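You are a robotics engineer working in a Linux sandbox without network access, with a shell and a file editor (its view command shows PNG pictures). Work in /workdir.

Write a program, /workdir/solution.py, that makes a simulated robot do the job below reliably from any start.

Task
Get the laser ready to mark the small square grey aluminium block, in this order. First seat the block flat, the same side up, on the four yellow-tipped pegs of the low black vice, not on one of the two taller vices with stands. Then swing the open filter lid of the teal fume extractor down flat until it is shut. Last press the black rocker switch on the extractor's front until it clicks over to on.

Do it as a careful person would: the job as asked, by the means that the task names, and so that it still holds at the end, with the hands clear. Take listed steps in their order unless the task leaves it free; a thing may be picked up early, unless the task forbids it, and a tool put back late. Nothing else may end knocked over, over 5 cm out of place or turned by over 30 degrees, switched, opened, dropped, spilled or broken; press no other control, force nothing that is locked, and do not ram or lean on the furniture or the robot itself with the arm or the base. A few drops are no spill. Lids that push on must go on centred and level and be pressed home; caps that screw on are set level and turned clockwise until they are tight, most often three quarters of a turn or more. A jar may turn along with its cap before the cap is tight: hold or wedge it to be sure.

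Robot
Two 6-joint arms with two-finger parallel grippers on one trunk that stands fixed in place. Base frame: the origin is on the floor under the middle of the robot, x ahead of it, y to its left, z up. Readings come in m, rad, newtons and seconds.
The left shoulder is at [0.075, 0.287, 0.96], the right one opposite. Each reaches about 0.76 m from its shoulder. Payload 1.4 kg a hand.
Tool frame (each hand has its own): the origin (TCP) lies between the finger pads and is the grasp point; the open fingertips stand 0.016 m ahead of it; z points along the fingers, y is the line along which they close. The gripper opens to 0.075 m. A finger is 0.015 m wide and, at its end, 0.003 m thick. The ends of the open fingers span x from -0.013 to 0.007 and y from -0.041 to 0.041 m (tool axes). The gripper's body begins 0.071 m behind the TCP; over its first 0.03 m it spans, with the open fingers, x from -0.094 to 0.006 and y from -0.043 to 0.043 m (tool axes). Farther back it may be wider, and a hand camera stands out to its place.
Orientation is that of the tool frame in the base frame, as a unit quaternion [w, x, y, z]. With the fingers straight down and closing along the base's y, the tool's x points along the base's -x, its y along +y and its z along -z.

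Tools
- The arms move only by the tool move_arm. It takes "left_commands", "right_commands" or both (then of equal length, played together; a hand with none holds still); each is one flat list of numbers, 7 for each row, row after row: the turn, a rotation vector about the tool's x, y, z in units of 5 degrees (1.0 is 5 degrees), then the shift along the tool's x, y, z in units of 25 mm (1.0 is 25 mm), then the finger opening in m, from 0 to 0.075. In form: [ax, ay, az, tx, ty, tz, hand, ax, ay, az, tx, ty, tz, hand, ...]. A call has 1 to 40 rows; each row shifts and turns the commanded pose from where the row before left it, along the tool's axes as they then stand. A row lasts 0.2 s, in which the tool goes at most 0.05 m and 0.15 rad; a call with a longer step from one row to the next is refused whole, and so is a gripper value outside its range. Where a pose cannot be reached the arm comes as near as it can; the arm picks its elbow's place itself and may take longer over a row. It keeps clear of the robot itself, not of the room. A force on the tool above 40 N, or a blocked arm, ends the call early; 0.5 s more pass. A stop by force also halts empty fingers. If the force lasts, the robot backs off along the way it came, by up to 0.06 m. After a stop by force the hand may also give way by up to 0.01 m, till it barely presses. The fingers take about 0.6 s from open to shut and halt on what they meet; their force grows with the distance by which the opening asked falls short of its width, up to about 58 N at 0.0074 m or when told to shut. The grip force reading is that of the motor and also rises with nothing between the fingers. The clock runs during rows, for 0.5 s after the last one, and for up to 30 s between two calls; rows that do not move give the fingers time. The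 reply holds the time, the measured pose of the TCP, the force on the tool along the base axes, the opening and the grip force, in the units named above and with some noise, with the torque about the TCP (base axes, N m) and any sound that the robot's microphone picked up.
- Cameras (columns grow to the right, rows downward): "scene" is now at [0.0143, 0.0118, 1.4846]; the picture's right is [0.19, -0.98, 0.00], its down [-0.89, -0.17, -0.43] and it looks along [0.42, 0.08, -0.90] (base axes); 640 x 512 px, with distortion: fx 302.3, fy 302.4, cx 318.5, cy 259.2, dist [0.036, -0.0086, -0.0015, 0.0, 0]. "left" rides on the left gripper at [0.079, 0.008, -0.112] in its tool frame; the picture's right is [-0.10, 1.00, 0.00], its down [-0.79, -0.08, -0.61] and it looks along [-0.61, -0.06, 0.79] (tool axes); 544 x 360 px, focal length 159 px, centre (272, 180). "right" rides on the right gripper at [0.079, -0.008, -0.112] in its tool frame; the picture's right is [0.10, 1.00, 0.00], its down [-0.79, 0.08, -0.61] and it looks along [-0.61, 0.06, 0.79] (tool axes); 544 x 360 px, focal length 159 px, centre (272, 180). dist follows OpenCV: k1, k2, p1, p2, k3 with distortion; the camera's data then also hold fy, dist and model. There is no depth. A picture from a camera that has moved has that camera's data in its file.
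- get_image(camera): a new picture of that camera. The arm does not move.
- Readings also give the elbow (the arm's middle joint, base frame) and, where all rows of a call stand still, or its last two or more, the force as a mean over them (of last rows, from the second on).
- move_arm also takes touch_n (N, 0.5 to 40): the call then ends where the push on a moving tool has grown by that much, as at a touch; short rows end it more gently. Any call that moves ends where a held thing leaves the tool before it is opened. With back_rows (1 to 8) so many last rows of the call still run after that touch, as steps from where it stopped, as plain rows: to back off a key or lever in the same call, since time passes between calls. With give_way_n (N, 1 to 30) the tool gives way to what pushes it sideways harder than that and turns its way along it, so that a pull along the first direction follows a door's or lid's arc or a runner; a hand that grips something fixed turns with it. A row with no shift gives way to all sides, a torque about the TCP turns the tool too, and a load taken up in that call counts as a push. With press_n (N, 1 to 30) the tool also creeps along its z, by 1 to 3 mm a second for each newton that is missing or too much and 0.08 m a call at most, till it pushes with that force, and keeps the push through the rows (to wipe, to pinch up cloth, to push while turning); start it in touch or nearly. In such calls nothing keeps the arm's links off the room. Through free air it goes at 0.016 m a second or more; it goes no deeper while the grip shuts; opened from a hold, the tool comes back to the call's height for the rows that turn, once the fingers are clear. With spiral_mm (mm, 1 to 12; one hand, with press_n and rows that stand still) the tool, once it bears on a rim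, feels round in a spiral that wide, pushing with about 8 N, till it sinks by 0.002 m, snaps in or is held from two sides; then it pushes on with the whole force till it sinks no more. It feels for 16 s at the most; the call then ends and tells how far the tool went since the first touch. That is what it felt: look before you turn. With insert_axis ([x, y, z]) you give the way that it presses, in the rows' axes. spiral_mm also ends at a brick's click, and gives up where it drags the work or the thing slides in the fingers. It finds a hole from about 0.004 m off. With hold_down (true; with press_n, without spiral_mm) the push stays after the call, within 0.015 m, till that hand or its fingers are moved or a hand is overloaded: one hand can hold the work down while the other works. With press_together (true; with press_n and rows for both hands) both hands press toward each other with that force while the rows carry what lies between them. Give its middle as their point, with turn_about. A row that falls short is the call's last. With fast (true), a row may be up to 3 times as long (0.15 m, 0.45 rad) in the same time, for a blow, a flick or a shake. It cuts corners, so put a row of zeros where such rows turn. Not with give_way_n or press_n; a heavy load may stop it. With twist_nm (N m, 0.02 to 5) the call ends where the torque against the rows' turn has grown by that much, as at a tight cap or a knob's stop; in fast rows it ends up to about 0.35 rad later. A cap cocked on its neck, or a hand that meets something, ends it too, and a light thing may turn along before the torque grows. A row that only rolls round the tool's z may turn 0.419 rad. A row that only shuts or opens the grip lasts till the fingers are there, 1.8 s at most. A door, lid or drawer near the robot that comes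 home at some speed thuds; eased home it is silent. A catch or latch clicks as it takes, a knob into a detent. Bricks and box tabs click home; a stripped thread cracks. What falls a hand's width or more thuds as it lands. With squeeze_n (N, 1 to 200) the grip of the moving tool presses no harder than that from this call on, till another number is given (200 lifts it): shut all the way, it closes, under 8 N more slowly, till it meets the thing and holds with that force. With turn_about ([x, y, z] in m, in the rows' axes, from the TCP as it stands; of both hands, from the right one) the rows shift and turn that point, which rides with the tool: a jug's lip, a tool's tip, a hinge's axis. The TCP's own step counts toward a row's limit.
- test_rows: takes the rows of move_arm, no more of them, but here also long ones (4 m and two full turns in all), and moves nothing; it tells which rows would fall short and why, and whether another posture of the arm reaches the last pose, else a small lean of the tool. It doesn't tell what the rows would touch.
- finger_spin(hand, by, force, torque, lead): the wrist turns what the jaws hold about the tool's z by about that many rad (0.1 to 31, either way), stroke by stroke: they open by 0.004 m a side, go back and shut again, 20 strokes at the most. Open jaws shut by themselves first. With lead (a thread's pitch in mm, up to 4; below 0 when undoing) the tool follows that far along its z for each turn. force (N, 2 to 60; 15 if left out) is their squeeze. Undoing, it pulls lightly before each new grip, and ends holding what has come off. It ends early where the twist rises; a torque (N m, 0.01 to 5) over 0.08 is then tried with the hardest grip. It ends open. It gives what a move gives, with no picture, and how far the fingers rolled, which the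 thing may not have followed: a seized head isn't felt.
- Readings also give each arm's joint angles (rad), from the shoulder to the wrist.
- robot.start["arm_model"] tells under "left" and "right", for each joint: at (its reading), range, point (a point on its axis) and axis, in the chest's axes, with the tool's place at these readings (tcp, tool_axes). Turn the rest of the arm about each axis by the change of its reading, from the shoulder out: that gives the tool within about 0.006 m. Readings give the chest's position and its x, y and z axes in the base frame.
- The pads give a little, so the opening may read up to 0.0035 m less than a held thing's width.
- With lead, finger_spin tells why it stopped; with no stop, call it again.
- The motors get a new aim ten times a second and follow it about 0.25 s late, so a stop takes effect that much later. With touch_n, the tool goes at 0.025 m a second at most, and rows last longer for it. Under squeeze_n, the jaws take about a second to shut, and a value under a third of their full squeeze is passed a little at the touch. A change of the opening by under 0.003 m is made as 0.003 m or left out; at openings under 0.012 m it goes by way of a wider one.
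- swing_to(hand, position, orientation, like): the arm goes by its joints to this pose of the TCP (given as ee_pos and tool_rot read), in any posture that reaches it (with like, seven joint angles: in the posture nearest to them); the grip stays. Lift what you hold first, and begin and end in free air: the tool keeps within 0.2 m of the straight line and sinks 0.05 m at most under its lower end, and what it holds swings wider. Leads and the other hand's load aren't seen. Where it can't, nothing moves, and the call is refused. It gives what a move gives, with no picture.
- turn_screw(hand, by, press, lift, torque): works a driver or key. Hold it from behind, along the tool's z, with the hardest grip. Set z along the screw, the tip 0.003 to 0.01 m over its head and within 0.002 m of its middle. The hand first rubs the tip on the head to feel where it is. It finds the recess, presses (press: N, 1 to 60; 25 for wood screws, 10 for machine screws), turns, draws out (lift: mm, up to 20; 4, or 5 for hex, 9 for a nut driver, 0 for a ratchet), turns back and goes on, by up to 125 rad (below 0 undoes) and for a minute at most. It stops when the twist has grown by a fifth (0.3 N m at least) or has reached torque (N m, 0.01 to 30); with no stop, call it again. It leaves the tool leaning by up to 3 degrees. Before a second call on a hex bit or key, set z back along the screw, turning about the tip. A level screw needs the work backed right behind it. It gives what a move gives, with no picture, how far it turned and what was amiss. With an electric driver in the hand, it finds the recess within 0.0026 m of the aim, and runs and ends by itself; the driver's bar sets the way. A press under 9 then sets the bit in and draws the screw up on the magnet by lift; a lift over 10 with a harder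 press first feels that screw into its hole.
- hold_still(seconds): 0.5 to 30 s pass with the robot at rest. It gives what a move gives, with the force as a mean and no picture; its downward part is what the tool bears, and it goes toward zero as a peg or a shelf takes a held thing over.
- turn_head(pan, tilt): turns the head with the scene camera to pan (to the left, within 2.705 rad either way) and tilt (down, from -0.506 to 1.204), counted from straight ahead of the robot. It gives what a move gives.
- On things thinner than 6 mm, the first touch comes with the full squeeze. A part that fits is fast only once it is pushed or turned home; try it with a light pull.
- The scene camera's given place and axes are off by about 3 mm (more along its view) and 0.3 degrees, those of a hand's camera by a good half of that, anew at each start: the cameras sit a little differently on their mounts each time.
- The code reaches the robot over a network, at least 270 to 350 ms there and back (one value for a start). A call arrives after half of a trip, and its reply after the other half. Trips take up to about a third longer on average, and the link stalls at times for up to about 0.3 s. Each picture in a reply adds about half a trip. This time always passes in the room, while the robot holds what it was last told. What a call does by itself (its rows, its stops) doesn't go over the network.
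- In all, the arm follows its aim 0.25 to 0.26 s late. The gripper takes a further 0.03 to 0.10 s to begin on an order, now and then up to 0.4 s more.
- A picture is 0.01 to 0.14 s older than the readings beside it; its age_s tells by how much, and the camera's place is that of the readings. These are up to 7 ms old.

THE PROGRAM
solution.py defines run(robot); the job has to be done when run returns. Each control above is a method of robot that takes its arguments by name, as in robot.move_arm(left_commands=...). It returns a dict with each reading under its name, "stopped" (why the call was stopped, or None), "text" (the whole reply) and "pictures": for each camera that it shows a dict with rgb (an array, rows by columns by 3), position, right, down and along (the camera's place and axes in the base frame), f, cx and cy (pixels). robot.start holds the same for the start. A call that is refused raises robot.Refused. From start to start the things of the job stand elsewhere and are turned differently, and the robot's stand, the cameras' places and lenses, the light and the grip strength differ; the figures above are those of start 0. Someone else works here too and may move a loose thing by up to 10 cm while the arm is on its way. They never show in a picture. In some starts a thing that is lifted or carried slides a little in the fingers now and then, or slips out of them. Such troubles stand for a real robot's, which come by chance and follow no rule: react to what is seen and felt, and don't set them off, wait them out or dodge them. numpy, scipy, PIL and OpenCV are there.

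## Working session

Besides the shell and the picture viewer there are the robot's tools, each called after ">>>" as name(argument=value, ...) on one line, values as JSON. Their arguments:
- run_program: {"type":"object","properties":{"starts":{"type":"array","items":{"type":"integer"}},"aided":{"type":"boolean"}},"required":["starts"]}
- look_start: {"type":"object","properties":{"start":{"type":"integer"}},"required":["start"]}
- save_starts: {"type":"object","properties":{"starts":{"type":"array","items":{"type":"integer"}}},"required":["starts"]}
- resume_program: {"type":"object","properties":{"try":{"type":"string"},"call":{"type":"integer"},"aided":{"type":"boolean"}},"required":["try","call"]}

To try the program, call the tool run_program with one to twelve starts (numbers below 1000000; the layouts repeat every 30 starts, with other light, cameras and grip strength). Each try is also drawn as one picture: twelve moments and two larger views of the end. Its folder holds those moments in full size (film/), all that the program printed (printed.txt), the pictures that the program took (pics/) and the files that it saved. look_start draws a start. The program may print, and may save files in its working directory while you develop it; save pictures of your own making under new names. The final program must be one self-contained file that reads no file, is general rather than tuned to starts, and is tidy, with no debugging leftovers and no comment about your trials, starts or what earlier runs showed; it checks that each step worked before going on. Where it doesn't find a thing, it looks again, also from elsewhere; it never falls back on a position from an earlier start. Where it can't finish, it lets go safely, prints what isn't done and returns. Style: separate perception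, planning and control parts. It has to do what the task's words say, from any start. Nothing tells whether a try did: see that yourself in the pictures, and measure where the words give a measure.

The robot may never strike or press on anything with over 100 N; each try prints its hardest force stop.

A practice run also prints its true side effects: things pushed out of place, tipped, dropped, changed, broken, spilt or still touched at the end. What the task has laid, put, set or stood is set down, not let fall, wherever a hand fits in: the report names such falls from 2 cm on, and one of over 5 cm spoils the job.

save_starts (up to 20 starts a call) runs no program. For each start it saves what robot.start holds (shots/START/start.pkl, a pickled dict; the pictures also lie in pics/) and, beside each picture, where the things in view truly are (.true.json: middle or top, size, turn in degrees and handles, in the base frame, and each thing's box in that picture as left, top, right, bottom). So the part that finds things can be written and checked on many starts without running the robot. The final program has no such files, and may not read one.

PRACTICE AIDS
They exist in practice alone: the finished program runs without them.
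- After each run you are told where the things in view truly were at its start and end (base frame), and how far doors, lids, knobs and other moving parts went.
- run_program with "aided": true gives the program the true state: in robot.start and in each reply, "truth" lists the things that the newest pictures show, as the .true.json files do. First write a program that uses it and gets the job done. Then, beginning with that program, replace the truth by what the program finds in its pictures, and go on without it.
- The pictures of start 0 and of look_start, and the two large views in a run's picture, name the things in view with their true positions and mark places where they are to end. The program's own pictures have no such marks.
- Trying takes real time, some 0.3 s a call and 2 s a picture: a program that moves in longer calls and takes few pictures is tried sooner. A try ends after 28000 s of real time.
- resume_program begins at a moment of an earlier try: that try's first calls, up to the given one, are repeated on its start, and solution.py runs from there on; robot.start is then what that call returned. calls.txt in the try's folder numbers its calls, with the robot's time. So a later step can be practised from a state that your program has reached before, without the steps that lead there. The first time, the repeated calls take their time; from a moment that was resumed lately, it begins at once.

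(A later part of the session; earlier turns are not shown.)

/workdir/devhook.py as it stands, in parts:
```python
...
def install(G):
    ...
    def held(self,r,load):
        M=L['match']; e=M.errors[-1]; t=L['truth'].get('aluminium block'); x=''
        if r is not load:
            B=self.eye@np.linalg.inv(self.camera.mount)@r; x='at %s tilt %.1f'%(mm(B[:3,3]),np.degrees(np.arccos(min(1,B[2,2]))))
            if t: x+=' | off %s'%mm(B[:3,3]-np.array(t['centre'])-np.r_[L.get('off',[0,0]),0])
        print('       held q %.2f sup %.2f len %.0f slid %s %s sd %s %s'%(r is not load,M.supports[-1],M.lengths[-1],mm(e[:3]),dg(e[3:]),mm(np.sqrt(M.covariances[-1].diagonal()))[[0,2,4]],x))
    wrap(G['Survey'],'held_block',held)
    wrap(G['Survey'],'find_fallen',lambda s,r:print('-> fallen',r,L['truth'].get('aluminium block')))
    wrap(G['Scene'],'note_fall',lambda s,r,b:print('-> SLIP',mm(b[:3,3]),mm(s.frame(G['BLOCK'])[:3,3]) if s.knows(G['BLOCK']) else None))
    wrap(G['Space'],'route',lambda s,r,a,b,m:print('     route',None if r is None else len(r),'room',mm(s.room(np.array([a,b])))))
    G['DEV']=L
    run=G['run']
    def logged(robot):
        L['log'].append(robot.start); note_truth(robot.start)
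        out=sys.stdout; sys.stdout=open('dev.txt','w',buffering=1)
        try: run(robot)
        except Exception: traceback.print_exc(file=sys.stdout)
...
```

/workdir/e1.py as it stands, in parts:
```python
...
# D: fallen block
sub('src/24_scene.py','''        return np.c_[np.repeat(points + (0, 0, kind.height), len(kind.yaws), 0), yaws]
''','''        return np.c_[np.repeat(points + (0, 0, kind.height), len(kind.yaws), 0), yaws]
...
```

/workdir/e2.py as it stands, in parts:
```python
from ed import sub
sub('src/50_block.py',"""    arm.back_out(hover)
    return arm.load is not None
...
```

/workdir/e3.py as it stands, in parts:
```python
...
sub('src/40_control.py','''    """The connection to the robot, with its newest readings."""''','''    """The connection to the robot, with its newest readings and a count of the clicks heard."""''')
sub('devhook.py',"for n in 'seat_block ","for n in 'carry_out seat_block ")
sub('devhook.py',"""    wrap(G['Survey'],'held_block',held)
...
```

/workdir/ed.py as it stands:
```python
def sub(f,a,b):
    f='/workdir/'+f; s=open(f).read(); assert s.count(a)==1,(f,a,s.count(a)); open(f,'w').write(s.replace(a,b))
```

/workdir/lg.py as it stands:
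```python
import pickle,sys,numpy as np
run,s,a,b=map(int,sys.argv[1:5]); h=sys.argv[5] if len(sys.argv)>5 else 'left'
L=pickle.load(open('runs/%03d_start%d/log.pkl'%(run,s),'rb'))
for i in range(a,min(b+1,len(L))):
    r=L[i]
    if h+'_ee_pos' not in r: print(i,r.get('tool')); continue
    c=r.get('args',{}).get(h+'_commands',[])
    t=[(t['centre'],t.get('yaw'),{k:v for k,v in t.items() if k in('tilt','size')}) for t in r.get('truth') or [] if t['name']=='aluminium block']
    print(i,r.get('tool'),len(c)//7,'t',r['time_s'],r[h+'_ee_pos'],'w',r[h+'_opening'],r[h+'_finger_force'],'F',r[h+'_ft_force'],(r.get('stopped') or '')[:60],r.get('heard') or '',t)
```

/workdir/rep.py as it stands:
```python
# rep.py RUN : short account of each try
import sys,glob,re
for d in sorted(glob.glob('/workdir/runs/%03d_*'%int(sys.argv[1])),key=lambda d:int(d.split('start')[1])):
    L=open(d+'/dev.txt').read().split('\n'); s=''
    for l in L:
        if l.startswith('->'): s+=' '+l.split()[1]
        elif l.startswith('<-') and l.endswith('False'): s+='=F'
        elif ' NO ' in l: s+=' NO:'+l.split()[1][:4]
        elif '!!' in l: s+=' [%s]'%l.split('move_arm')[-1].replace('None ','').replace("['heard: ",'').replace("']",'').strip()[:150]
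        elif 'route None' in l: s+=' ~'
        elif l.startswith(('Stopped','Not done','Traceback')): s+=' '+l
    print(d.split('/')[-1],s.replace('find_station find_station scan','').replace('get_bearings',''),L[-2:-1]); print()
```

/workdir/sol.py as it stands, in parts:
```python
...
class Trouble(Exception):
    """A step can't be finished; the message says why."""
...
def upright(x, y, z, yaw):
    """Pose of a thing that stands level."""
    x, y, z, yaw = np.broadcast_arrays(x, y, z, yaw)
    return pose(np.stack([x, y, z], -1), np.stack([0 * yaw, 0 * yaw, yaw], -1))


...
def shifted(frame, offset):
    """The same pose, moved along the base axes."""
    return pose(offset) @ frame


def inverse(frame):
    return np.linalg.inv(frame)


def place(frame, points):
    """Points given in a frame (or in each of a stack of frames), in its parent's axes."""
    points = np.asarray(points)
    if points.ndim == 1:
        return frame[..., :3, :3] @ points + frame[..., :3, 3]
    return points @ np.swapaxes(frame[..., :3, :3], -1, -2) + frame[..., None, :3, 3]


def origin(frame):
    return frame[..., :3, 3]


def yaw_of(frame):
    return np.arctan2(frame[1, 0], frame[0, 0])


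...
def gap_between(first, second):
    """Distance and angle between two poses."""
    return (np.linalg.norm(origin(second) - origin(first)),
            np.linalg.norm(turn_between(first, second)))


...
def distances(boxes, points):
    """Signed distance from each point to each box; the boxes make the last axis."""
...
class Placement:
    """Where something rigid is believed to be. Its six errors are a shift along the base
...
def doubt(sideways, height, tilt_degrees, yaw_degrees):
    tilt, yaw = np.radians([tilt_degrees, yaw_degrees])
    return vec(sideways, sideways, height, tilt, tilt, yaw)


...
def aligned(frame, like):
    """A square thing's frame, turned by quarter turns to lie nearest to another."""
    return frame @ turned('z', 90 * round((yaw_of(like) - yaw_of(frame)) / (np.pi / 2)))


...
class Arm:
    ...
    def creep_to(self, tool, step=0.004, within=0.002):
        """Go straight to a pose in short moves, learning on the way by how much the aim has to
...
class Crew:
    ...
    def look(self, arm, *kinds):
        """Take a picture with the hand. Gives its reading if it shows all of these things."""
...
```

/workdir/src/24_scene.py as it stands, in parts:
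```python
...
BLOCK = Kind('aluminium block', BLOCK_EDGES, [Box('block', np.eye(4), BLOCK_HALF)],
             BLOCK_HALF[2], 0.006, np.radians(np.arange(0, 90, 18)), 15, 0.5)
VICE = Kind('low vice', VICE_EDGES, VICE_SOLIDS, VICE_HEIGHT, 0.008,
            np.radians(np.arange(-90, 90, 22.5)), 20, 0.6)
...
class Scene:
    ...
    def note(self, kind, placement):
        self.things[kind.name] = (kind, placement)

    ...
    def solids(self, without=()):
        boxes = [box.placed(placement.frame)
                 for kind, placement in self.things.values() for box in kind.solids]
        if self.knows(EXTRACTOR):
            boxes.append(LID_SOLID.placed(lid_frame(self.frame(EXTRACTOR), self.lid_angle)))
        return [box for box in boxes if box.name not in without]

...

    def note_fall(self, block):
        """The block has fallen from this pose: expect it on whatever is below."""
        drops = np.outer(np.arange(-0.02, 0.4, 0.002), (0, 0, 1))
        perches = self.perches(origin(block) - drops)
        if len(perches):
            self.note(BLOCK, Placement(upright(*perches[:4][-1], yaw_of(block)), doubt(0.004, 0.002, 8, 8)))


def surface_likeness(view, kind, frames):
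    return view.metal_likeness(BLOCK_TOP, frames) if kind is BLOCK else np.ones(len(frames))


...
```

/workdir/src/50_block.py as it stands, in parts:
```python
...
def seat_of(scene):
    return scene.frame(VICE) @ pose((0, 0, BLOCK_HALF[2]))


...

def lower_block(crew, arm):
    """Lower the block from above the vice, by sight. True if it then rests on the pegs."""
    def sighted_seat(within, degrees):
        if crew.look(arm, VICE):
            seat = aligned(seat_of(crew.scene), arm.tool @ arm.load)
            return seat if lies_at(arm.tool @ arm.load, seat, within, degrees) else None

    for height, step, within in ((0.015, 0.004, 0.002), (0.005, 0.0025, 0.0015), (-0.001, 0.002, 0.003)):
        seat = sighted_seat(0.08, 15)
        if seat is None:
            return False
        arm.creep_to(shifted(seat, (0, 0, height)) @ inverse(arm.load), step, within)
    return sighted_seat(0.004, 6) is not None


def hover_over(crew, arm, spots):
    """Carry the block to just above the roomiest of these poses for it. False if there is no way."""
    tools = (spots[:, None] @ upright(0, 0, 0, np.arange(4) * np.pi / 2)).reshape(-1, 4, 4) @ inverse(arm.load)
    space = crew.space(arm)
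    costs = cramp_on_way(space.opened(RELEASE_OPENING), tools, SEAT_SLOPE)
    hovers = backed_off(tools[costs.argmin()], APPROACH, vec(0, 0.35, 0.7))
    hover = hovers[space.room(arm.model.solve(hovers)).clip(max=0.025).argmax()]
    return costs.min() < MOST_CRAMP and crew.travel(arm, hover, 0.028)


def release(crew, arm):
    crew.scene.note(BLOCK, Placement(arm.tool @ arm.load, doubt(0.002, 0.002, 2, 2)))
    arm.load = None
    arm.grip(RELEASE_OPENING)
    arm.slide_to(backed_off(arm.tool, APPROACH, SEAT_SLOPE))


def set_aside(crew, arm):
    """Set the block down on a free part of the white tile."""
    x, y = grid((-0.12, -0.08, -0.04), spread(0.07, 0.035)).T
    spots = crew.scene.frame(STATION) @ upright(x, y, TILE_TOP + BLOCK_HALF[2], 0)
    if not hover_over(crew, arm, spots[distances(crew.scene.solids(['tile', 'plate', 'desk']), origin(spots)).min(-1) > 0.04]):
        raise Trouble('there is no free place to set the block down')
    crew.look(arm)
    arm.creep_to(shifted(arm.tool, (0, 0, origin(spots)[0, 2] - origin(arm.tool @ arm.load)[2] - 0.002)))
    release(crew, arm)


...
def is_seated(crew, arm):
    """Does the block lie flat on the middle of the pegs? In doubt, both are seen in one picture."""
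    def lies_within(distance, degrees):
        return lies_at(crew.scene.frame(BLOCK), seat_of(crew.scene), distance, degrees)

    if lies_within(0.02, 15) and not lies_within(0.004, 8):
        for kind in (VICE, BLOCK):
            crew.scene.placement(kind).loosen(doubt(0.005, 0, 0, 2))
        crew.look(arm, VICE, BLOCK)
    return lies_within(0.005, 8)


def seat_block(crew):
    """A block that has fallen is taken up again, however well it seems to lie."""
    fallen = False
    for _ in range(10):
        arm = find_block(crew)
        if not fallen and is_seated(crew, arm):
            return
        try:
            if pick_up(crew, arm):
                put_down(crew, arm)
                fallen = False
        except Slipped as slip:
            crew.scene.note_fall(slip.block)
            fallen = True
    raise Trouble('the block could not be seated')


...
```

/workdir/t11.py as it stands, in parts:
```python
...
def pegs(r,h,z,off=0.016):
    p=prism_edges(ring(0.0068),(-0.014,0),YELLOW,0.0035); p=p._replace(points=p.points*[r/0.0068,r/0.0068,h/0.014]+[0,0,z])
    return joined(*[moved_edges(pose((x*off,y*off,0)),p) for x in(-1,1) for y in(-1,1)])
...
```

View /workdir/v/m.png

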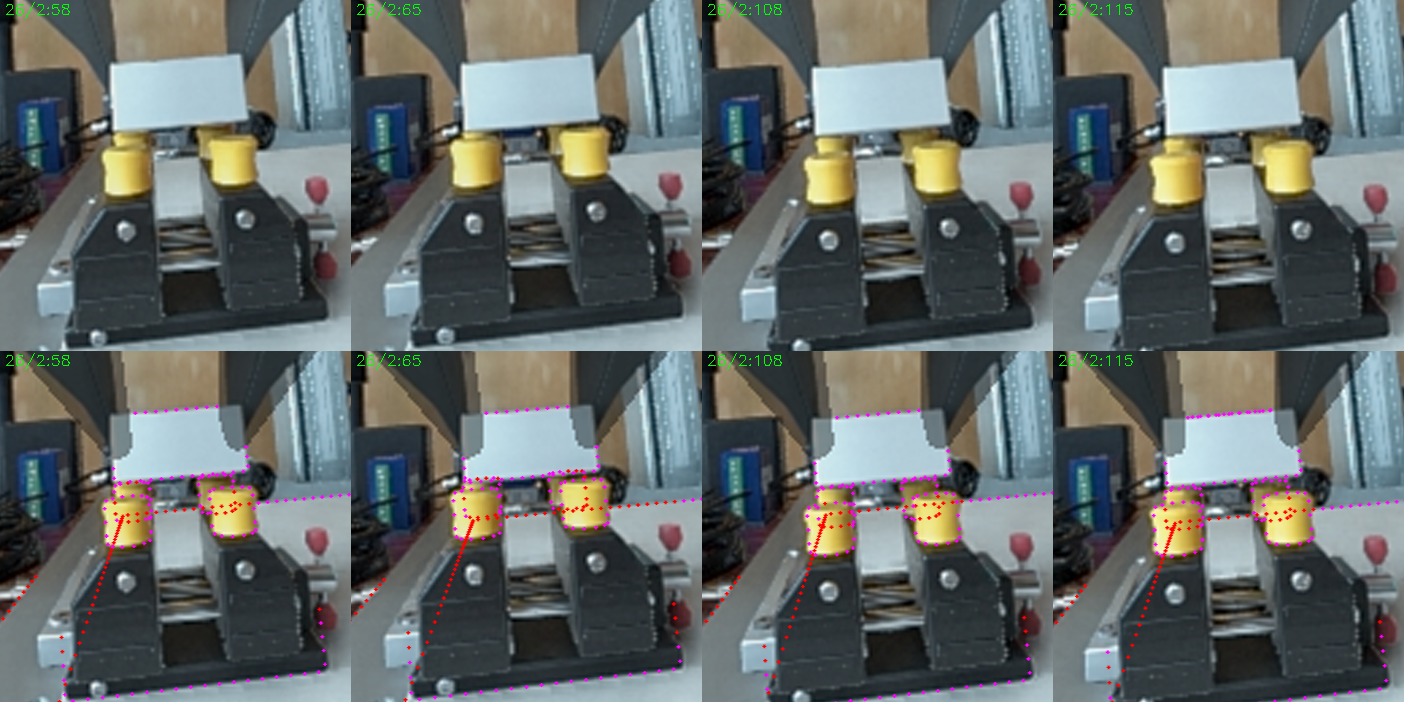

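```bash
cd /workdir && python lg.py 26 2 29 66 | cut -c1-170 | awk 'NR<8 || NR>12' | sed 's/.size.: .0.04, 0.04, 0.02., //' ; python lg.py 26 2 106 115 | sed 's/.size.: .0.04, 0.04, 0.02., //'| cut -c1-150
```

```text
29 get_image
30 move_arm 3 t 42.7 [0.5019, 0.3689, 0.7599] w 0.0393 54.3 F [-0.6, 0.7, 1.1]   [([0.507, 0.371, 0.76], 6.0, {'tilt': 0})]
31 move_arm 1 t 43.8 [0.5006, 0.3691, 0.7602] w 0.0393 53.7 F [3.4, 0.4, -4.2]   [([0.506, 0.371, 0.76], 6.0, {'tilt': 0})]
32 move_arm 1 t 44.9 [0.4977, 0.3686, 0.7609] w 0.0393 53.8 F [2.3, 0.6, -4.0]   [([0.503, 0.371, 0.76], 6.0, {'tilt': 1})]
33 move_arm 1 t 45.9 [0.4966, 0.3686, 0.7613] w 0.0393 54.0 F [1.9, 0.4, -0.4]   [([0.502, 0.371, 0.761], 6.0, {'tilt': 1})]
34 move_arm 1 t 46.9 [0.4968, 0.3674, 0.7612] w 0.0393 53.8 F [0.4, 0.6, -3.5]   [([0.502, 0.371, 0.761], 6.0, {'tilt': 1})]
35 move_arm 1 t 47.9 [0.492, 0.3682, 0.7654] w 0.0393 53.8 F [1.1, 0.7, -5.5]   [([0.497, 0.37, 0.765], 6.0, {'tilt': 1})]
41 move_arm 1 t 54.2 [0.4741, 0.3663, 0.7956] w 0.0393 53.6 F [1.7, -1.0, -3.9]   [([0.48, 0.367, 0.795], 6.0, {'tilt': 0})]
42 get_image
43 move_arm 16 t 59.3 [0.4577, 0.2273, 0.8838] w 0.039 52.9 F [-0.5, -0.5, -5.2]   [([0.463, 0.226, 0.881], 0.0, {'tilt': 7})]
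44 get_image
45 move_arm 1 t 61.0 [0.4574, 0.2269, 0.8827] w 0.039 52.0 F [0.9, 1.0, 2.3]   [([0.463, 0.226, 0.88], 0.0, {'tilt': 7})]
46 move_arm 1 t 62.1 [0.4579, 0.227, 0.8758] w 0.039 53.5 F [0.7, 1.1, 0.6]   [([0.463, 0.226, 0.873], 0.0, {'tilt': 7})]
47 move_arm 1 t 63.1 [0.4592, 0.2262, 0.8732] w 0.039 52.7 F [0.2, 1.6, 2.2]   [([0.464, 0.225, 0.871], 0.0, {'tilt': 6})]
48 move_arm 1 t 64.2 [0.4601, 0.2261, 0.869] w 0.039 52.6 F [0.5, 0.3, 1.3]   [([0.465, 0.225, 0.867], 0.0, {'tilt': 6})]
49 move_arm 1 t 65.3 [0.4621, 0.2267, 0.8663] w 0.039 53.0 F [2.0, -0.5, 1.3]   [([0.467, 0.225, 0.864], 0.0, {'tilt': 6})]
50 move_arm 1 t 66.3 [0.4632, 0.225, 0.8627] w 0.039 53.6 F [-0.2, 0.8, 2.7]   [([0.469, 0.224, 0.861], 0.0, {'tilt': 5})]
51 move_arm 1 t 67.4 [0.4633, 0.2253, 0.8628] w 0.039 52.8 F [0.6, 0.2, 1.1]   [([0.468, 0.224, 0.861], 0.0, {'tilt': 5})]
52 move_arm 1 t 68.6 [0.4632, 0.225, 0.8628] w 0.039 53.3 F [-0.8, -0.3, 0.8]   [([0.468, 0.224, 0.861], 0.0, {'tilt': 5})]
53 get_image
54 move_arm 1 t 70.4 [0.4636, 0.2247, 0.8617] w 0.039 52.9 F [-0.5, 0.3, 3.0]   [([0.469, 0.224, 0.86], 0.0, {'tilt': 5})]
55 move_arm 1 t 71.5 [0.4625, 0.2243, 0.8572] w 0.039 53.1 F [0.2, 1.0, 2.2]   [([0.468, 0.224, 0.855], 0.0, {'tilt': 5})]
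56 move_arm 1 t 72.5 [0.4623, 0.2236, 0.854] w 0.039 52.5 F [-0.1, 1.1, 1.7]   [([0.468, 0.223, 0.852], 0.0, {'tilt': 5})]
57 move_arm 1 t 73.6 [0.4636, 0.223, 0.8537] w 0.039 53.1 F [-0.8, -0.4, -0.1]   [([0.469, 0.222, 0.852], 0.0, {'tilt': 5})]
58 get_image
59 move_arm 1 t 75.3 [0.4645, 0.2229, 0.8532] w 0.039 52.6 F [0.0, 0.6, 2.1]   [([0.47, 0.222, 0.851], 0.0, {'tilt': 5})]
60 move_arm 1 t 76.5 [0.4646, 0.2226, 0.8517] w 0.039 53.5 F [-0.9, 1.2, 1.1]   [([0.47, 0.222, 0.85], 0.0, {'tilt': 5})]
61 move_arm 1 t 77.6 [0.466, 0.2236, 0.8511] w 0.039 52.7 F [0.6, 0.1, 2.9]   [([0.471, 0.222, 0.849], 0.0, {'tilt': 4})]
62 move_arm 1 t 78.7 [0.4662, 0.2236, 0.8507] w 0.039 53.1 F [-2.8, 0.2, 3.3]   [([0.471, 0.222, 0.849], 0.0, {'tilt': 4})]
63 move_arm 1 t 79.8 [0.4665, 0.2236, 0.8506] w 0.039 53.1 F [0.0, 0.8, 2.3]   [([0.472, 0.222, 0.849], 0.0, {'tilt': 4})]
64 move_arm 1 t 80.8 [0.4665, 0.2238, 0.8506] w 0.039 53.1 F [-0.1, 0.1, 3.5]   [([0.472, 0.222, 0.849], 0.0, {'tilt': 4})]
65 get_image
66 move_arm 4 t 83.2 [0.4587, 0.2266, 0.8843] w 0.039 53.0 F [-0.1, -0.6, -2.4]   [([0.464, 0.224, 0.882], 0.0, {'tilt': 6})]
106 move_arm 1 t 131.8 [0.4654, 0.2244, 0.8556] w 0.039 53.1 F [0.2, -0.2, 2.2]   [([0.471, 0.222, 0.851], 1.0, {'tilt': 9})]
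107 move_arm 1 t 132.8 [0.4654, 0.2241, 0.8554] w 0.039 53.1 F [0.4, -0.2, 3.2]   [([0.471, 0.222, 0.851], 1.0, {'tilt': 9})]
108 get_image
109 move_arm 1 t 134.6 [0.4663, 0.2239, 0.8554] w 0.039 53.4 F [0.6, 0.1, 1.8]   [([0.472, 0.222, 0.851], 1.0, {'tilt': 9})]
110 move_arm 1 t 135.7 [0.467, 0.2247, 0.8551] w 0.039 53.0 F [-0.4, -1.0, 4.3]   [([0.472, 0.222, 0.851], 1.0, {'tilt': 9})]
111 move_arm 1 t 136.7 [0.467, 0.2243, 0.855] w 0.039 53.1 F [-2.6, 0.2, 3.6]   [([0.472, 0.222, 0.851], 1.0, {'tilt': 8})]
112 move_arm 1 t 137.7 [0.4693, 0.2232, 0.8542] w 0.039 53.1 F [-3.7, 0.8, 3.5]   [([0.475, 0.222, 0.851], 0.0, {'tilt': 8})]
113 move_arm 1 t 138.8 [0.4694, 0.2246, 0.8544] w 0.039 53.1 F [-2.0, -1.2, 3.2]   [([0.475, 0.222, 0.851], 0.0, {'tilt': 8})]
114 move_arm 1 t 139.8 [0.4695, 0.2247, 0.8542] w 0.039 53.0 F [-0.8, -0.3, 3.8]   [([0.475, 0.222, 0.851], 0.0, {'tilt': 8})]
115 get_image
```

```bash
cd /workdir && python - <<'E'
from ed import sub
s=open('src/24_scene.py').read()
a=s.index('    def note_fall'); b=s.index('def surface_likeness')
s=s[:a]+'''    def note_let_go(self, block, sigmas):
        """The block was let go in this pose: expect it level, on whatever is right below."""
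        undersides = origin(block) - np.outer(np.arange(0, 0.4, 0.001), (0, 0, 1))
        touching = distances(self.solids(without=['block']), undersides).min(-1) < 0.0005
        middle = undersides[touching.argmax()] + (0, 0, BLOCK.height)
        self.note(BLOCK, Placement(upright(*middle, yaw_of(block)), sigmas))


'''+s[b:]
open('src/24_scene.py','w').write(s)
sub('src/50_block.py',"crew.scene.note_fall(slip.block)","crew.scene.note_let_go(slip.block, doubt(0.004, 0.002, 8, 8))")
sub('src/50_block.py',"crew.scene.note(BLOCK, Placement(arm.tool @ arm.load, doubt(0.002, 0.002, 2, 2)))","crew.scene.note_let_go(arm.tool @ arm.load, doubt(0.002, 0.001, 2, 2))")
s=open('src/50_block.py').read()
a=s.index('def lower_block'); b=s.index('def hover_over')
s=s[:a]+'''def lower_block(crew, arm):
    """Lower the block from above the vice, by sight. True if it then meets the pegs."""
    def sighted_seat(sideways, upward):
        if crew.look(arm, VICE):
            block = arm.tool @ arm.load
            seat = aligned(seat_of(crew.scene), block)
            x, y, z = place(inverse(seat), origin(block))
            if np.hypot(x, y) < sideways and abs(z) < upward and gap_between(block, seat)[1] < 0.25:
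                return seat

    for height, step, within in ((0.015, 0.004, 0.002), (0.006, 0.0025, 0.0015), (-0.001, 0.002, 0.006)):
        seat = sighted_seat(0.06, 0.06)
        if seat is None:
            return False
        arm.creep_to(shifted(seat, (0, 0, height)) @ inverse(arm.load), step, within)
    return sighted_seat(0.0045, 0.006) is not None


'''+s[b:]
open('src/50_block.py','w').write(s)
sub('src/50_block.py',"""    if not hover_over(crew, arm, spots[distances(crew.scene.solids(['tile', 'plate', 'desk']), origin(spots)).min(-1) > 0.04]):
        raise Trouble('there is no free place to set the block down')
    crew.look(arm)
    arm.creep_to(shifted(arm.tool, (0, 0, origin(spots)[0, 2] - origin(arm.tool @ arm.load)[2] - 0.002)))
""","""    neighbours = crew.scene.solids(without=['tile', 'plate', 'desk'])
    spots = spots[distances(neighbours, origin(spots)).min(-1) > 0.04]
    if not (len(spots) and hover_over(crew, arm, spots)):
        raise Trouble('there is no free place to set the block down')
    crew.look(arm)
    height = origin(arm.tool @ arm.load)[2] - origin(spots)[0, 2]
    arm.creep_to(shifted(arm.tool, (0, 0, -height - 0.001)), 0.004, 0.006)
""")
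sub('src/50_block.py',"    return lies_within(0.005, 8)","    return lies_within(0.006, 8)")
sub('devhook.py',"""'note_fall',lambda s,r,b:print('-> SLIP',""","""'note_let_go',lambda s,r,b,sg:print('-> SLIP' if sg[0]>0.003 else '   let go',""")
sub('rep.py',"s.replace('find_station find_station scan','')","s.replace('is_seated=F ','').replace('find_station find_station scan','')")
E
./mk.sh
```

```text
(no output)
```

>>> run_program(starts=[2,14,28,1,9,24], aided=true)

```text
start 2: the program ran to its end; ended at 220 s after 150 calls; force stops 0; side effects: none; picture: runs/027_start2/film.png
truly, at the start (base frame, m): aluminium block middle [0.507, 0.371, 0.76], turned 6.0 degrees; flat peg vice pegs top [0.47, 0.224, 0.824], turned -90.0 degrees; extractor filter lid middle [0.62, -0.251, 0.854], turned to 80.0 degrees (shut 0.0, open 88.0); extractor switch middle [0.576, -0.163, 0.804], turned to -12.0 degrees (shut -12.0, open 12.0); white plastic block middle [0.431, 0.468, 0.757], turned -90.0 degrees; mouse menu button middle [0.483, -0.154, 0.775], slid to -0.0 (shut 0.0, open 0.001); mouse click button middle [0.486, -0.177, 0.775], slid to -0.0 (shut 0.0, open 0.001); lens locker door middle [0.506, 0.517, 0.827], turned to 0.0 degrees (shut 0.0, open 100.0); tray side clamp middle [0.541, 0.309, 0.976], slid to 0.0 (shut 0.0, open 0.064); wireless mouse middle [0.503, -0.164, 0.767], turned -83.0 degrees; key strap middle [0.544, -0.297, 1.098]; wooden stick middle [0.489, -0.082, 0.753], turned -90.0 degrees; laptop tray middle [0.582, 0.512, 0.985], turned to -0.0 degrees (shut 0.0, open 40.0); long hex key middle [0.504, -0.097, 0.752], turned -90.0 degrees; laser key middle [0.522, -0.35, 1.113], turned to -0.0 degrees (shut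 0.0, open 90.0); flat peg vice middle [0.47, 0.222, 0.811], turned -90.0 degrees
truly, at the end (base frame, m): aluminium block middle [0.47, 0.221, 0.848], turned 1.0 degrees; flat peg vice pegs top [0.47, 0.224, 0.824], turned -90.0 degrees; extractor filter lid middle [0.623, -0.217, 0.831], turned to -0.0 degrees (shut 0.0, open 88.0); extractor switch middle [0.576, -0.163, 0.806], turned to 11.9 degrees (shut -12.0, open 12.0); key strap middle [0.544, -0.297, 1.098]; laser key middle [0.522, -0.35, 1.113], turned to -0.0 degrees (shut 0.0, open 90.0); emergency stop middle [0.519, -0.405, 1.116], slid to 0.0 (shut 0.0, open 0.007); white plastic block middle [0.431, 0.468, 0.757], turned -90.0 degrees; tray side clamp middle [0.541, 0.309, 0.976], slid to 0.0 (shut 0.0, open 0.064); mouse click button middle [0.486, -0.177, 0.775], slid to -0.0 (shut 0.0, open 0.001); lens locker door middle [0.506, 0.517, 0.827], turned to 0.0 degrees (shut 0.0, open 100.0); mouse wheel middle [0.479, -0.167, 0.772], turned to -0.0 degrees (shut 0.0, open 360.0); mouse menu button middle [0.483, -0.154, 0.775], slid to -0.0 (shut 0.0, open 0.001); laptop tray middle [0.582, 0.512, 0.985], turned to -0.0 degrees (shut 0.0, open 40.0); wireless mouse middle [0.503, -0.164, 0.767], turned -83.0 degrees; stop screw middle [0.438, 0.272, 0.779], turned -90.0 degrees
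truly, parts that move: extractor filter lid turns from 0 (shut) to 88 (open) degrees: 80 at the start, -0 to 80 on the way, -0 at the end; extractor switch turns from -12 (shut) to 12 (open) degrees: -12 at the start, -12 to 11.9 on the way, 11.9 at the end; mouse menu button slides from 0 (shut) to 1 (open) mm: -0 at the start, -0 to -0 on the way, -0 at the end; mouse click button slides from 0 (shut) to 1 (open) mm: -0 at the start, -0 to -0 on the way, -0 at the end; lens locker door turns from 0 (shut) to 100 (open) degrees: 0 at the start, 0 to 0 on the way, 0 at the end; tray side clamp slides from 0 (shut) to 64 (open) mm: 0 at the start, 0 to 0 on the way, 0 at the end; laptop tray turns from 0 (shut) to 40 (open) degrees: -0 at the start, -0 to -0 on the way, -0 at the end; laser key turns from 0 (shut) to 90 (open) degrees: -0 at the start, -0 to -0 on the way, -0 at the end
END cpu 25.9 rss 156

The block is seated, the lid is shut and the extractor is on.

start 14: the program ran to its end; ended at 231 s after 163 calls; force stops 0; side effects: none; picture: runs/027_start14/film.png
truly, at the start (base frame, m): aluminium block middle [0.653, -0.05, 0.76], turned 149.0 degrees; flat peg vice pegs top [0.491, -0.103, 0.824], turned -135.0 degrees; extractor filter lid middle [0.261, -0.545, 0.854], turned to 80.0 degrees (shut 0.0, open 88.0); extractor switch middle [0.292, -0.451, 0.804], turned to -12.0 degrees (shut -12.0, open 12.0); extractor hose middle [0.364, -0.513, 0.902], turned to 0.0 degrees (shut -25.0, open 22.0); mouse menu button middle [0.233, -0.38, 0.775], slid to -0.0 (shut 0.0, open 0.001); key strap middle [0.175, -0.523, 1.098]; mouse click button middle [0.219, -0.398, 0.775], slid to -0.0 (shut 0.0, open 0.001); mouse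 wheel middle [0.221, -0.386, 0.772], turned to -0.0 degrees (shut 0.0, open 360.0); wireless mouse middle [0.24, -0.401, 0.767], turned -128.0 degrees; long hex key middle [0.288, -0.354, 0.752], turned -135.0 degrees; wooden stick middle [0.288, -0.333, 0.753], turned -135.0 degrees; short hex key middle [0.293, -0.367, 0.752], turned -135.0 degrees; grey used filter middle [0.298, -0.527, 0.791], turned -140.0 degrees; lens cap middle [0.46, -0.207, 1.09], turned -135.0 degrees; fume extractor middle [0.357, -0.528, 0.792], turned -140.0 degrees
truly, at the end (base frame, m): aluminium block middle [0.489, -0.104, 0.848], turned 140.0 degrees; flat peg vice pegs top [0.491, -0.103, 0.824], turned -135.0 degrees; extractor filter lid middle [0.287, -0.523, 0.831], turned to -0.0 degrees (shut 0.0, open 88.0); extractor switch middle [0.292, -0.451, 0.806], turned to 12.0 degrees (shut -12.0, open 12.0); extractor hose middle [0.364, -0.513, 0.902], turned to 0.0 degrees (shut -25.0, open 22.0); key strap middle [0.175, -0.523, 1.098]; spare key middle [0.19, -0.56, 1.174], turned -135.0 degrees; fume extractor middle [0.357, -0.528, 0.792], turned -140.0 degrees; mouse menu button middle [0.233, -0.38, 0.775], slid to -0.0 (shut 0.0, open 0.001); mouse click button middle [0.219, -0.398, 0.775], slid to -0.0 (shut 0.0, open 0.001); wireless mouse middle [0.24, -0.401, 0.767], turned -128.0 degrees; mouse wheel middle [0.221, -0.386, 0.772], turned to -0.0 degrees (shut 0.0, open 360.0); short hex key middle [0.293, -0.367, 0.752], turned -135.0 degrees; long hex key middle [0.288, -0.354, 0.752], turned -135.0 degrees; wooden stick middle [0.288, -0.333, 0.753], turned -135.0 degrees; glasses case lid middle [0.503, -0.454, 0.821], turned to -0.0 degrees (shut 0.0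, open 95.0)
truly, parts that move: extractor filter lid turns from 0 (shut) to 88 (open) degrees: 80 at the start, -0 to 80 on the way, -0 at the end; extractor switch turns from -12 (shut) to 12 (open) degrees: -12 at the start, -12 to 12 on the way, 12 at the end; extractor hose turns from -25 (shut) to 22 (open) degrees: 0 at the start, 0 to 0 on the way, 0 at the end; mouse menu button slides from 0 (shut) to 1 (open) mm: -0 at the start, -0 to -0 on the way, -0 at the end; mouse click button slides from 0 (shut) to 1 (open) mm: -0 at the start, -0 to -0 on the way, -0 at the end; mouse wheel turns from 0 (shut) to 360 (open) degrees: -0 at the start, -0 to -0 on the way, -0 at the end; emergency stop slides from 0 (shut) to 7 (open) mm: 0 at the start, 0 to 0 on the way, 0 at the end; lens locker door turns from 0 (shut) to 100 (open) degrees: 0 at the start, 0 to 0 on the way, 0 at the end
END cpu 34.6 rss 160

The block is seated, the lid is shut and the extractor is on.

start 28: the program ran to its end; ended at 260 s after 156 calls; force stops 0; side effects: none; picture: runs/027_start28/film.png
truly, at the start (base frame, m): aluminium block middle [0.579, -0.183, 0.76], turned -52.0 degrees; flat peg vice pegs top [0.455, -0.209, 0.824], turned -135.0 degrees; extractor filter lid middle [0.225, -0.651, 0.854], turned to 80.0 degrees (shut 0.0, open 88.0); extractor switch middle [0.257, -0.557, 0.804], turned to -12.0 degrees (shut -12.0, open 12.0); stop screw middle [0.247, -0.335, 0.779], turned -135.0 degrees; stop screw middle [0.265, -0.354, 0.779], turned -135.0 degrees; stop screw middle [0.283, -0.372, 0.779], turned -135.0 degrees; flat peg vice screw middle [0.422, -0.243, 0.802], turned to 0.0 degrees (shut 0.0, open 360.0); flat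 peg vice jaw middle [0.441, -0.223, 0.811], slid to -0.0 (shut -0.018, open 0.002); wooden stick middle [0.253, -0.439, 0.753], turned -135.0 degrees; long hex key middle [0.252, -0.46, 0.752], turned -135.0 degrees; flat peg vice middle [0.454, -0.211, 0.811], turned -135.0 degrees; mouse menu button middle [0.198, -0.486, 0.775], slid to -0.0 (shut 0.0, open 0.001); pale blue plastic mat middle [0.424, -0.299, 0.751], turned -135.0 degrees; mouse wheel middle [0.186, -0.492, 0.772], turned to -0.0 degrees (shut 0.0, open 360.0); white backing tile middle [0.458, -0.308, 0.78], turned -135.0 degrees
truly, at the end (base frame, m): aluminium block middle [0.456, -0.211, 0.848], turned -44.0 degrees; flat peg vice pegs top [0.455, -0.209, 0.824], turned -135.0 degrees; extractor filter lid middle [0.252, -0.629, 0.831], turned to -0.0 degrees (shut 0.0, open 88.0); extractor switch middle [0.257, -0.557, 0.806], turned to 12.0 degrees (shut -12.0, open 12.0); key strap middle [0.14, -0.629, 1.098]; laser key middle [0.086, -0.652, 1.113], turned to -0.0 degrees (shut 0.0, open 90.0); emergency stop middle [0.045, -0.689, 1.116], slid to 0.0 (shut 0.0, open 0.007); mouse click button middle [0.183, -0.504, 0.775], slid to -0.0 (shut 0.0, open 0.001); mouse menu button middle [0.198, -0.486, 0.775], slid to -0.0 (shut 0.0, open 0.001); laser source button middle [0.015, -0.742, 1.117], slid to -0.0 (shut 0.0, open 0.003); sheet clamp bar middle [0.075, -0.742, 1.166], turned -137.0 degrees; extractor hose middle [0.329, -0.619, 0.902], turned to -0.0 degrees (shut -25.0, open 22.0); wireless mouse middle [0.205, -0.507, 0.767], turned -128.0 degrees; stop screw middle [0.247, -0.335, 0.779], turned -135.0 degrees; long hex key middle [0.252, -0.46, 0.752], turned -135.0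 degrees; stop screw middle [0.265, -0.354, 0.779], turned -135.0 degrees
truly, parts that move: extractor filter lid turns from 0 (shut) to 88 (open) degrees: 80 at the start, -0 to 80 on the way, -0 at the end; extractor switch turns from -12 (shut) to 12 (open) degrees: -12 at the start, -12 to 12 on the way, 12 at the end; flat peg vice screw turns from 0 (shut) to 360 (open) degrees: 0 at the start, 0 to 0 on the way, -0 at the end; flat peg vice jaw slides from -18 (shut) to 2 (open) mm: -0 at the start, -0 to -0 on the way, 0 at the end; mouse menu button slides from 0 (shut) to 1 (open) mm: -0 at the start, -0 to -0 on the way, -0 at the end; mouse wheel turns from 0 (shut) to 360 (open) degrees: -0 at the start, -0 to -0 on the way, -0 at the end; laser key turns from 0 (shut) to 90 (open) degrees: -0 at the start, -0 to -0 on the way, -0 at the end; extractor hose turns from -25 (shut) to 22 (open) degrees: 0 at the start, 0 to 0 on the way, -0 at the end
END cpu 41.2 rss 197

The block is seated, the lid is shut and the extractor is on.

start 1: the program ran to its end; ended at 225 s after 152 calls; force stops 0; side effects: none; picture: runs/027_start1/film.png
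truly, at the start (base frame, m): aluminium block middle [0.449, 0.334, 0.76], turned -88.0 degrees; flat peg vice pegs top [0.47, 0.224, 0.824], turned -90.0 degrees; extractor filter lid middle [0.62, -0.251, 0.854], turned to 80.0 degrees (shut 0.0, open 88.0); extractor switch middle [0.576, -0.163, 0.804], turned to -12.0 degrees (shut -12.0, open 12.0); lens cap middle [0.522, 0.129, 1.09], turned -90.0 degrees; mouse menu button middle [0.483, -0.154, 0.775], slid to -0.0 (shut 0.0, open 0.001); mouse click button middle [0.486, -0.177, 0.775], slid to -0.0 (shut 0.0, open 0.001); wireless mouse middle [0.503, -0.164, 0.767], turned -83.0 degrees; wooden stick middle [0.489, -0.082, 0.753], turned -90.0 degrees; long hex key middle [0.504, -0.097, 0.752], turned -90.0 degrees; flat peg vice screw middle [0.47, 0.177, 0.802], turned to 0.0 degrees (shut 0.0, open 360.0); flat peg vice jaw middle [0.47, 0.204, 0.811], slid to -0.0 (shut -0.018, open 0.002); key strap middle [0.544, -0.297, 1.098]; short hex key middle [0.517, -0.102, 0.752], turned -90.0 degrees; flat peg vice middle [0.47, 0.222, 0.811], turned -90.0 degrees; laser key middle [0.522, -0.35, 1.113], turned to -0.0 degrees (shut 0.0, open 90.0)
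truly, at the end (base frame, m): aluminium block middle [0.47, 0.223, 0.848], turned -90.0 degrees; flat peg vice pegs top [0.47, 0.224, 0.824], turned -90.0 degrees; extractor filter lid middle [0.623, -0.217, 0.831], turned to -0.0 degrees (shut 0.0, open 88.0); extractor switch middle [0.576, -0.163, 0.806], turned to 12.0 degrees (shut -12.0, open 12.0); key strap middle [0.544, -0.297, 1.098]; tray side clamp middle [0.541, 0.309, 0.976], slid to 0.0 (shut 0.0, open 0.064); laser key middle [0.522, -0.35, 1.113], turned to -0.0 degrees (shut 0.0, open 90.0); emergency stop middle [0.519, -0.405, 1.116], slid to 0.0 (shut 0.0, open 0.007); mouse click button middle [0.486, -0.177, 0.775], slid to -0.0 (shut 0.0, open 0.001); mouse wheel middle [0.479, -0.167, 0.772], turned to -0.0 degrees (shut 0.0, open 360.0); white plastic block middle [0.431, 0.468, 0.757], turned -90.0 degrees; mouse menu button middle [0.483, -0.154, 0.775], slid to -0.0 (shut 0.0, open 0.001); stop screw middle [0.438, 0.272, 0.779], turned -90.0 degrees; lens locker door middle [0.506, 0.517, 0.827], turned to 0.0 degrees (shut 0.0, open 100.0); laptop tray middle [0.582, 0.512, 0.985], turned to -0.0 degrees (shut 0.0, open 40.0); wireless mouse middle [0.503, -0.164, 0.767], turned -83.0 degrees
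truly, parts that move: extractor filter lid turns from 0 (shut) to 88 (open) degrees: 80 at the start, -0 to 80 on the way, -0 at the end; extractor switch turns from -12 (shut) to 12 (open) degrees: -12 at the start, -12 to 12 on the way, 12 at the end; mouse menu button slides from 0 (shut) to 1 (open) mm: -0 at the start, -0 to -0 on the way, -0 at the end; mouse click button slides from 0 (shut) to 1 (open) mm: -0 at the start, -0 to -0 on the way, -0 at the end; flat peg vice screw turns from 0 (shut) to 360 (open) degrees: 0 at the start, 0 to 0 on the way, 0 at the end; flat peg vice jaw slides from -18 (shut) to 2 (open) mm: -0 at the start, -0 to -0 on the way, -0 at the end; laser key turns from 0 (shut) to 90 (open) degrees: -0 at the start, -0 to -0 on the way, -0 at the end; tray side clamp slides from 0 (shut) to 64 (open) mm: 0 at the start, 0 to 0 on the way, 0 at the end
END cpu 25.1 rss 157

The block is seated, the lid is shut and the extractor is on.

start 9: the program ran to its end; ended at 89 s after 67 calls; force stops 0; side effects: none; picture: runs/027_start9/film.png
truly, at the start (base frame, m): aluminium block middle [0.519, 0.314, 0.76], turned 78.0 degrees; flat peg vice pegs top [0.47, 0.174, 0.824], turned -90.0 degrees; extractor filter lid middle [0.62, -0.301, 0.854], turned to 80.0 degrees (shut 0.0, open 88.0); extractor switch middle [0.576, -0.213, 0.804], turned to -12.0 degrees (shut -12.0, open 12.0); white plastic block middle [0.431, 0.418, 0.757], turned -90.0 degrees; lens locker door middle [0.506, 0.467, 0.827], turned to 0.0 degrees (shut 0.0, open 100.0); mouse menu button middle [0.483, -0.204, 0.775], slid to -0.0 (shut 0.0, open 0.001); mouse click button middle [0.486, -0.227, 0.775], slid to -0.0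 (shut 0.0, open 0.001); laptop tray middle [0.582, 0.462, 0.985], turned to -0.0 degrees (shut 0.0, open 40.0); tray side clamp middle [0.541, 0.259, 0.976], slid to 0.0 (shut 0.0, open 0.064); wooden stick middle [0.489, -0.132, 0.753], turned -90.0 degrees; long hex key middle [0.504, -0.147, 0.752], turned -90.0 degrees; wireless mouse middle [0.503, -0.214, 0.767], turned -83.0 degrees; short hex key middle [0.517, -0.152, 0.752], turned -90.0 degrees; key strap middle [0.544, -0.347, 1.098]; aluminium lens locker middle [0.573, 0.454, 0.831], turned -90.0 degrees
truly, at the end (base frame, m): aluminium block middle [0.468, 0.172, 0.848], turned 89.0 degrees; flat peg vice pegs top [0.47, 0.174, 0.824], turned -90.0 degrees; extractor filter lid middle [0.62, -0.301, 0.854], turned to 80.0 degrees (shut 0.0, open 88.0); extractor switch middle [0.576, -0.213, 0.804], turned to -12.0 degrees (shut -12.0, open 12.0); key strap middle [0.544, -0.347, 1.098]; laser key middle [0.522, -0.4, 1.113], turned to -0.0 degrees (shut 0.0, open 90.0); tray side clamp middle [0.541, 0.259, 0.976], slid to 0.0 (shut 0.0, open 0.064); lens locker door middle [0.506, 0.467, 0.827], turned to 0.0 degrees (shut 0.0, open 100.0); white plastic block middle [0.431, 0.418, 0.757], turned -90.0 degrees; laptop tray middle [0.582, 0.462, 0.985], turned to -0.0 degrees (shut 0.0, open 40.0); emergency stop middle [0.519, -0.455, 1.116], slid to 0.0 (shut 0.0, open 0.007); spare key middle [0.581, -0.362, 1.174], turned -91.0 degrees; stop screw middle [0.438, 0.222, 0.779], turned -90.0 degrees; flat peg vice middle [0.47, 0.172, 0.811], turned -90.0 degrees; mouse click button middle [0.486, -0.227, 0.775], slid to -0.0 (shut 0.0, open 0.001); mouse menu button middle [0.483, -0.204,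 0.775], slid to -0.0 (shut 0.0, open 0.001)
truly, parts that move: extractor filter lid turns from 0 (shut) to 88 (open) degrees: 80 at the start, 80 to 80 on the way, 80 at the end; extractor switch turns from -12 (shut) to 12 (open) degrees: -12 at the start, -12 to -12 on the way, -12 at the end; lens locker door turns from 0 (shut) to 100 (open) degrees: 0 at the start, 0 to 0 on the way, 0 at the end; mouse menu button slides from 0 (shut) to 1 (open) mm: -0 at the start, -0 to -0 on the way, -0 at the end; mouse click button slides from 0 (shut) to 1 (open) mm: -0 at the start, -0 to -0 on the way, -0 at the end; laptop tray turns from 0 (shut) to 40 (open) degrees: -0 at the start, -0 to -0 on the way, -0 at the end; tray side clamp slides from 0 (shut) to 64 (open) mm: 0 at the start, 0 to 0 on the way, 0 at the end; laser key turns from 0 (shut) to 90 (open) degrees: -0 at the start, -0 to -0 on the way, -0 at the end
/workdir/devhook.py:42: RuntimeWarning: invalid value encountered in arccos
  r=bp(*a,**k); z=r.axes[:3,2]; yaw=np.arctan2(z[1],z[0]); pitch=np.arccos(-z[2])
  r = _umath_linalg.det(a, signature=signature)
END cpu 13.4 rss 157

start 24: the program ran to its end; ended at 221 s after 153 calls; force stops 0; side effects: none; picture: runs/027_start24/film.png
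truly, at the start (base frame, m): aluminium block middle [0.41, 0.334, 0.76], turned -84.0 degrees; flat peg vice pegs top [0.42, 0.224, 0.824], turned -90.0 degrees; extractor filter lid middle [0.57, -0.251, 0.854], turned to 80.0 degrees (shut 0.0, open 88.0); extractor switch middle [0.526, -0.163, 0.804], turned to -12.0 degrees (shut -12.0, open 12.0); key strap middle [0.494, -0.297, 1.098]; laser key middle [0.472, -0.35, 1.113], turned to -0.0 degrees (shut 0.0, open 90.0); mouse click button middle [0.436, -0.177, 0.775], slid to -0.0 (shut 0.0, open 0.001); lens cap middle [0.472, 0.129, 1.09], turned -90.0 degrees; mouse menu button middle [0.433, -0.154, 0.775], slid to -0.0 (shut 0.0, open 0.001); wireless mouse middle [0.453, -0.164, 0.767], turned -83.0 degrees; spare key middle [0.531, -0.312, 1.174], turned -91.0 degrees; flat peg vice screw middle [0.42, 0.177, 0.802], turned to 0.0 degrees (shut 0.0, open 360.0); flat peg vice jaw middle [0.42, 0.204, 0.811], slid to -0.0 (shut -0.018, open 0.002); stop screw middle [0.362, -0.013, 0.779], turned -90.0 degrees; long hex key middle [0.454, -0.097, 0.752], turned -90.0 degrees; wooden stick middle [0.439, -0.082, 0.753], turned -90.0 degrees
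truly, at the end (base frame, m): aluminium block middle [0.421, 0.223, 0.848], turned -90.0 degrees; flat peg vice pegs top [0.42, 0.224, 0.824], turned -90.0 degrees; extractor filter lid middle [0.573, -0.217, 0.831], turned to -0.0 degrees (shut 0.0, open 88.0); extractor switch middle [0.526, -0.163, 0.806], turned to 11.9 degrees (shut -12.0, open 12.0); key strap middle [0.494, -0.297, 1.098]; laser key middle [0.472, -0.35, 1.113], turned to -0.0 degrees (shut 0.0, open 90.0); emergency stop middle [0.469, -0.405, 1.116], slid to 0.0 (shut 0.0, open 0.007); mouse click button middle [0.436, -0.177, 0.775], slid to -0.0 (shut 0.0, open 0.001); mouse wheel middle [0.429, -0.167, 0.772], turned to -0.0 degrees (shut 0.0, open 360.0); tray side clamp middle [0.491, 0.309, 0.976], slid to 0.0 (shut 0.0, open 0.064); mouse menu button middle [0.433, -0.154, 0.775], slid to -0.0 (shut 0.0, open 0.001); wireless mouse middle [0.453, -0.164, 0.767], turned -83.0 degrees; white plastic block middle [0.381, 0.468, 0.757], turned -90.0 degrees; spare key middle [0.531, -0.312, 1.174], turned -91.0 degrees; lens locker door middle [0.456, 0.517, 0.827], turned to 0.0 degrees (shut 0.0, open 100.0); laptop tray middle [0.532, 0.512, 0.985], turned to -0.0 degrees (shut 0.0, open 40.0)
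truly, parts that move: extractor filter lid turns from 0 (shut) to 88 (open) degrees: 80 at the start, -0 to 80 on the way, -0 at the end; extractor switch turns from -12 (shut) to 12 (open) degrees: -12 at the start, -12 to 11.9 on the way, 11.9 at the end; laser key turns from 0 (shut) to 90 (open) degrees: -0 at the start, -0 to -0 on the way, -0 at the end; mouse click button slides from 0 (shut) to 1 (open) mm: -0 at the start, -0 to -0 on the way, -0 at the end; mouse menu button slides from 0 (shut) to 1 (open) mm: -0 at the start, -0 to -0 on the way, -0 at the end; flat peg vice screw turns from 0 (shut) to 360 (open) degrees: 0 at the start, 0 to 0 on the way, 0 at the end; flat peg vice jaw slides from -18 (shut) to 2 (open) mm: -0 at the start, -0 to -0 on the way, -0 at the end; tray side clamp slides from 0 (shut) to 64 (open) mm: 0 at the start, 0 to 0 on the way, 0 at the end
END cpu 26.0 rss 159

The block is seated, the lid is shut and the extractor is on.
```

```bash
cd /workdir; python rep.py 27; tail -42 runs/027_start9/dev.txt | cut -c1-200
```

```text
027_start1   seat_block find_block scan pick_up close_in put_down lower_block find_block is_seated shut_lid swing_lid swing_lid [click] switch_on press_rocker [click] check_block let_go ['END cpu 25.1 rss 157']

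027_start2   seat_block find_block scan pick_up close_in put_down lower_block find_block is_seated shut_lid swing_lid swing_lid [click] switch_on ~ press_rocker [click] check_block let_go ['END cpu 25.9 rss 156']

027_start9   seat_block find_block scan pick_up close_in put_down lower_block find_block is_seated shut_lid Traceback (most recent call last): ['END cpu 13.4 rss 157']

027_start14   seat_block find_block scan pick_up close_in put_down lower_block find_block is_seated shut_lid swing_lid swing_lid swing_lid [click] switch_on press_rocker [click] check_block ~ ~ ~ ~ ~ let_go ['END cpu 34.6 rss 160']

027_start24   seat_block find_block scan pick_up close_in put_down lower_block find_block is_seated shut_lid swing_lid swing_lid [click] switch_on press_rocker [click] check_block let_go ['END cpu 26.0 rss 159']

027_start28   NO:fume NO:fume NO:fume NO:fume seat_block find_block scan pick_up close_in put_down lower_block find_block is_seated shut_lid swing_lid swing_lid [click] switch_on ~ ~ ~ press_rocker [click] check_block let_go ['END cpu 41.2 rss 197']

<- find_block left
-> is_seated cpu 13.2
<- is_seated True
-> shut_lid cpu 13.2
     route 1 room [52.5 63. ]
  67 l rows 14 tool [322.7 394.6 995.3] lag [-0.2 -1.7 -4.8] [-0.3  0.7  0. ] F [1.2, -0.5, -3.3] w 56.4/0N
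Traceback (most recent call last):
  File "/workdir/devhook.py", line 106, in logged
    try: run(robot)
         ~~~^^^^^^^
  File "solution.py", line 1796, in run
    carry_out(crew, step)
    ~~~~~~~~~^^^^^^^^^^^^
  File "solution.py", line 1786, in carry_out
    step(crew)
    ~~~~^^^^^^
  File "/workdir/devhook.py", line 81, in w
    print('->',name,'cpu %.1f'%time.process_time()); r=f(*a,**k)
                                                       ~^^^^^^^^
  File "solution.py", line 1697, in shut_lid
    arm = min(crew.arms, key=lambda arm: plan_stroke(crew, arm)[0].cost)
  File "solution.py", line 1697, in <lambda>
    arm = min(crew.arms, key=lambda arm: plan_stroke(crew, arm)[0].cost)
                                         ~~~~~~~~~~~^^^^^^^^^^^
  File "solution.py", line 1642, in plan_stroke
    return min(map(stroke, ends), key=lambda plan: plan[0].cost)
  File "solution.py", line 1638, in stroke
    push = best_push(legs, vec(0, 0, -1), 0 if end else 80)
  File "/workdir/devhook.py", line 43, in best_push
    print('     push cost %.1f yaw %.0f pitch %.0f roll %.0f'%(r.cost,*np.degrees([yaw-a[0][0][0].heading,pitch,G['turn_between'](G['pointing'](yaw,pitch),r.axes)[2]]))); return r
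                                                                                                                ~~~~~~~~~~~~~~~~~^^^^^^^^^^^^^^^^^^^^^^^^^^^^^^^^^
  File "solution.py", line 90, in turn_between
    return Rotation.from_matrix(first[:3, :3].T @ second[:3, :3]).as_rotvec()
           ~~~~~~~~~~~~~~~~~~~~^^^^^^^^^^^^^^^^^^^^^^^^^^^^^^^^^^
  File "scipy/spatial/transform/_rotation.pyx", line 1159, in scipy.spatial.transform._rotation.Rotation.from_matrix
numpy.linalg.LinAlgError: SVD did not converge
END cpu 13.4 rss 157
```

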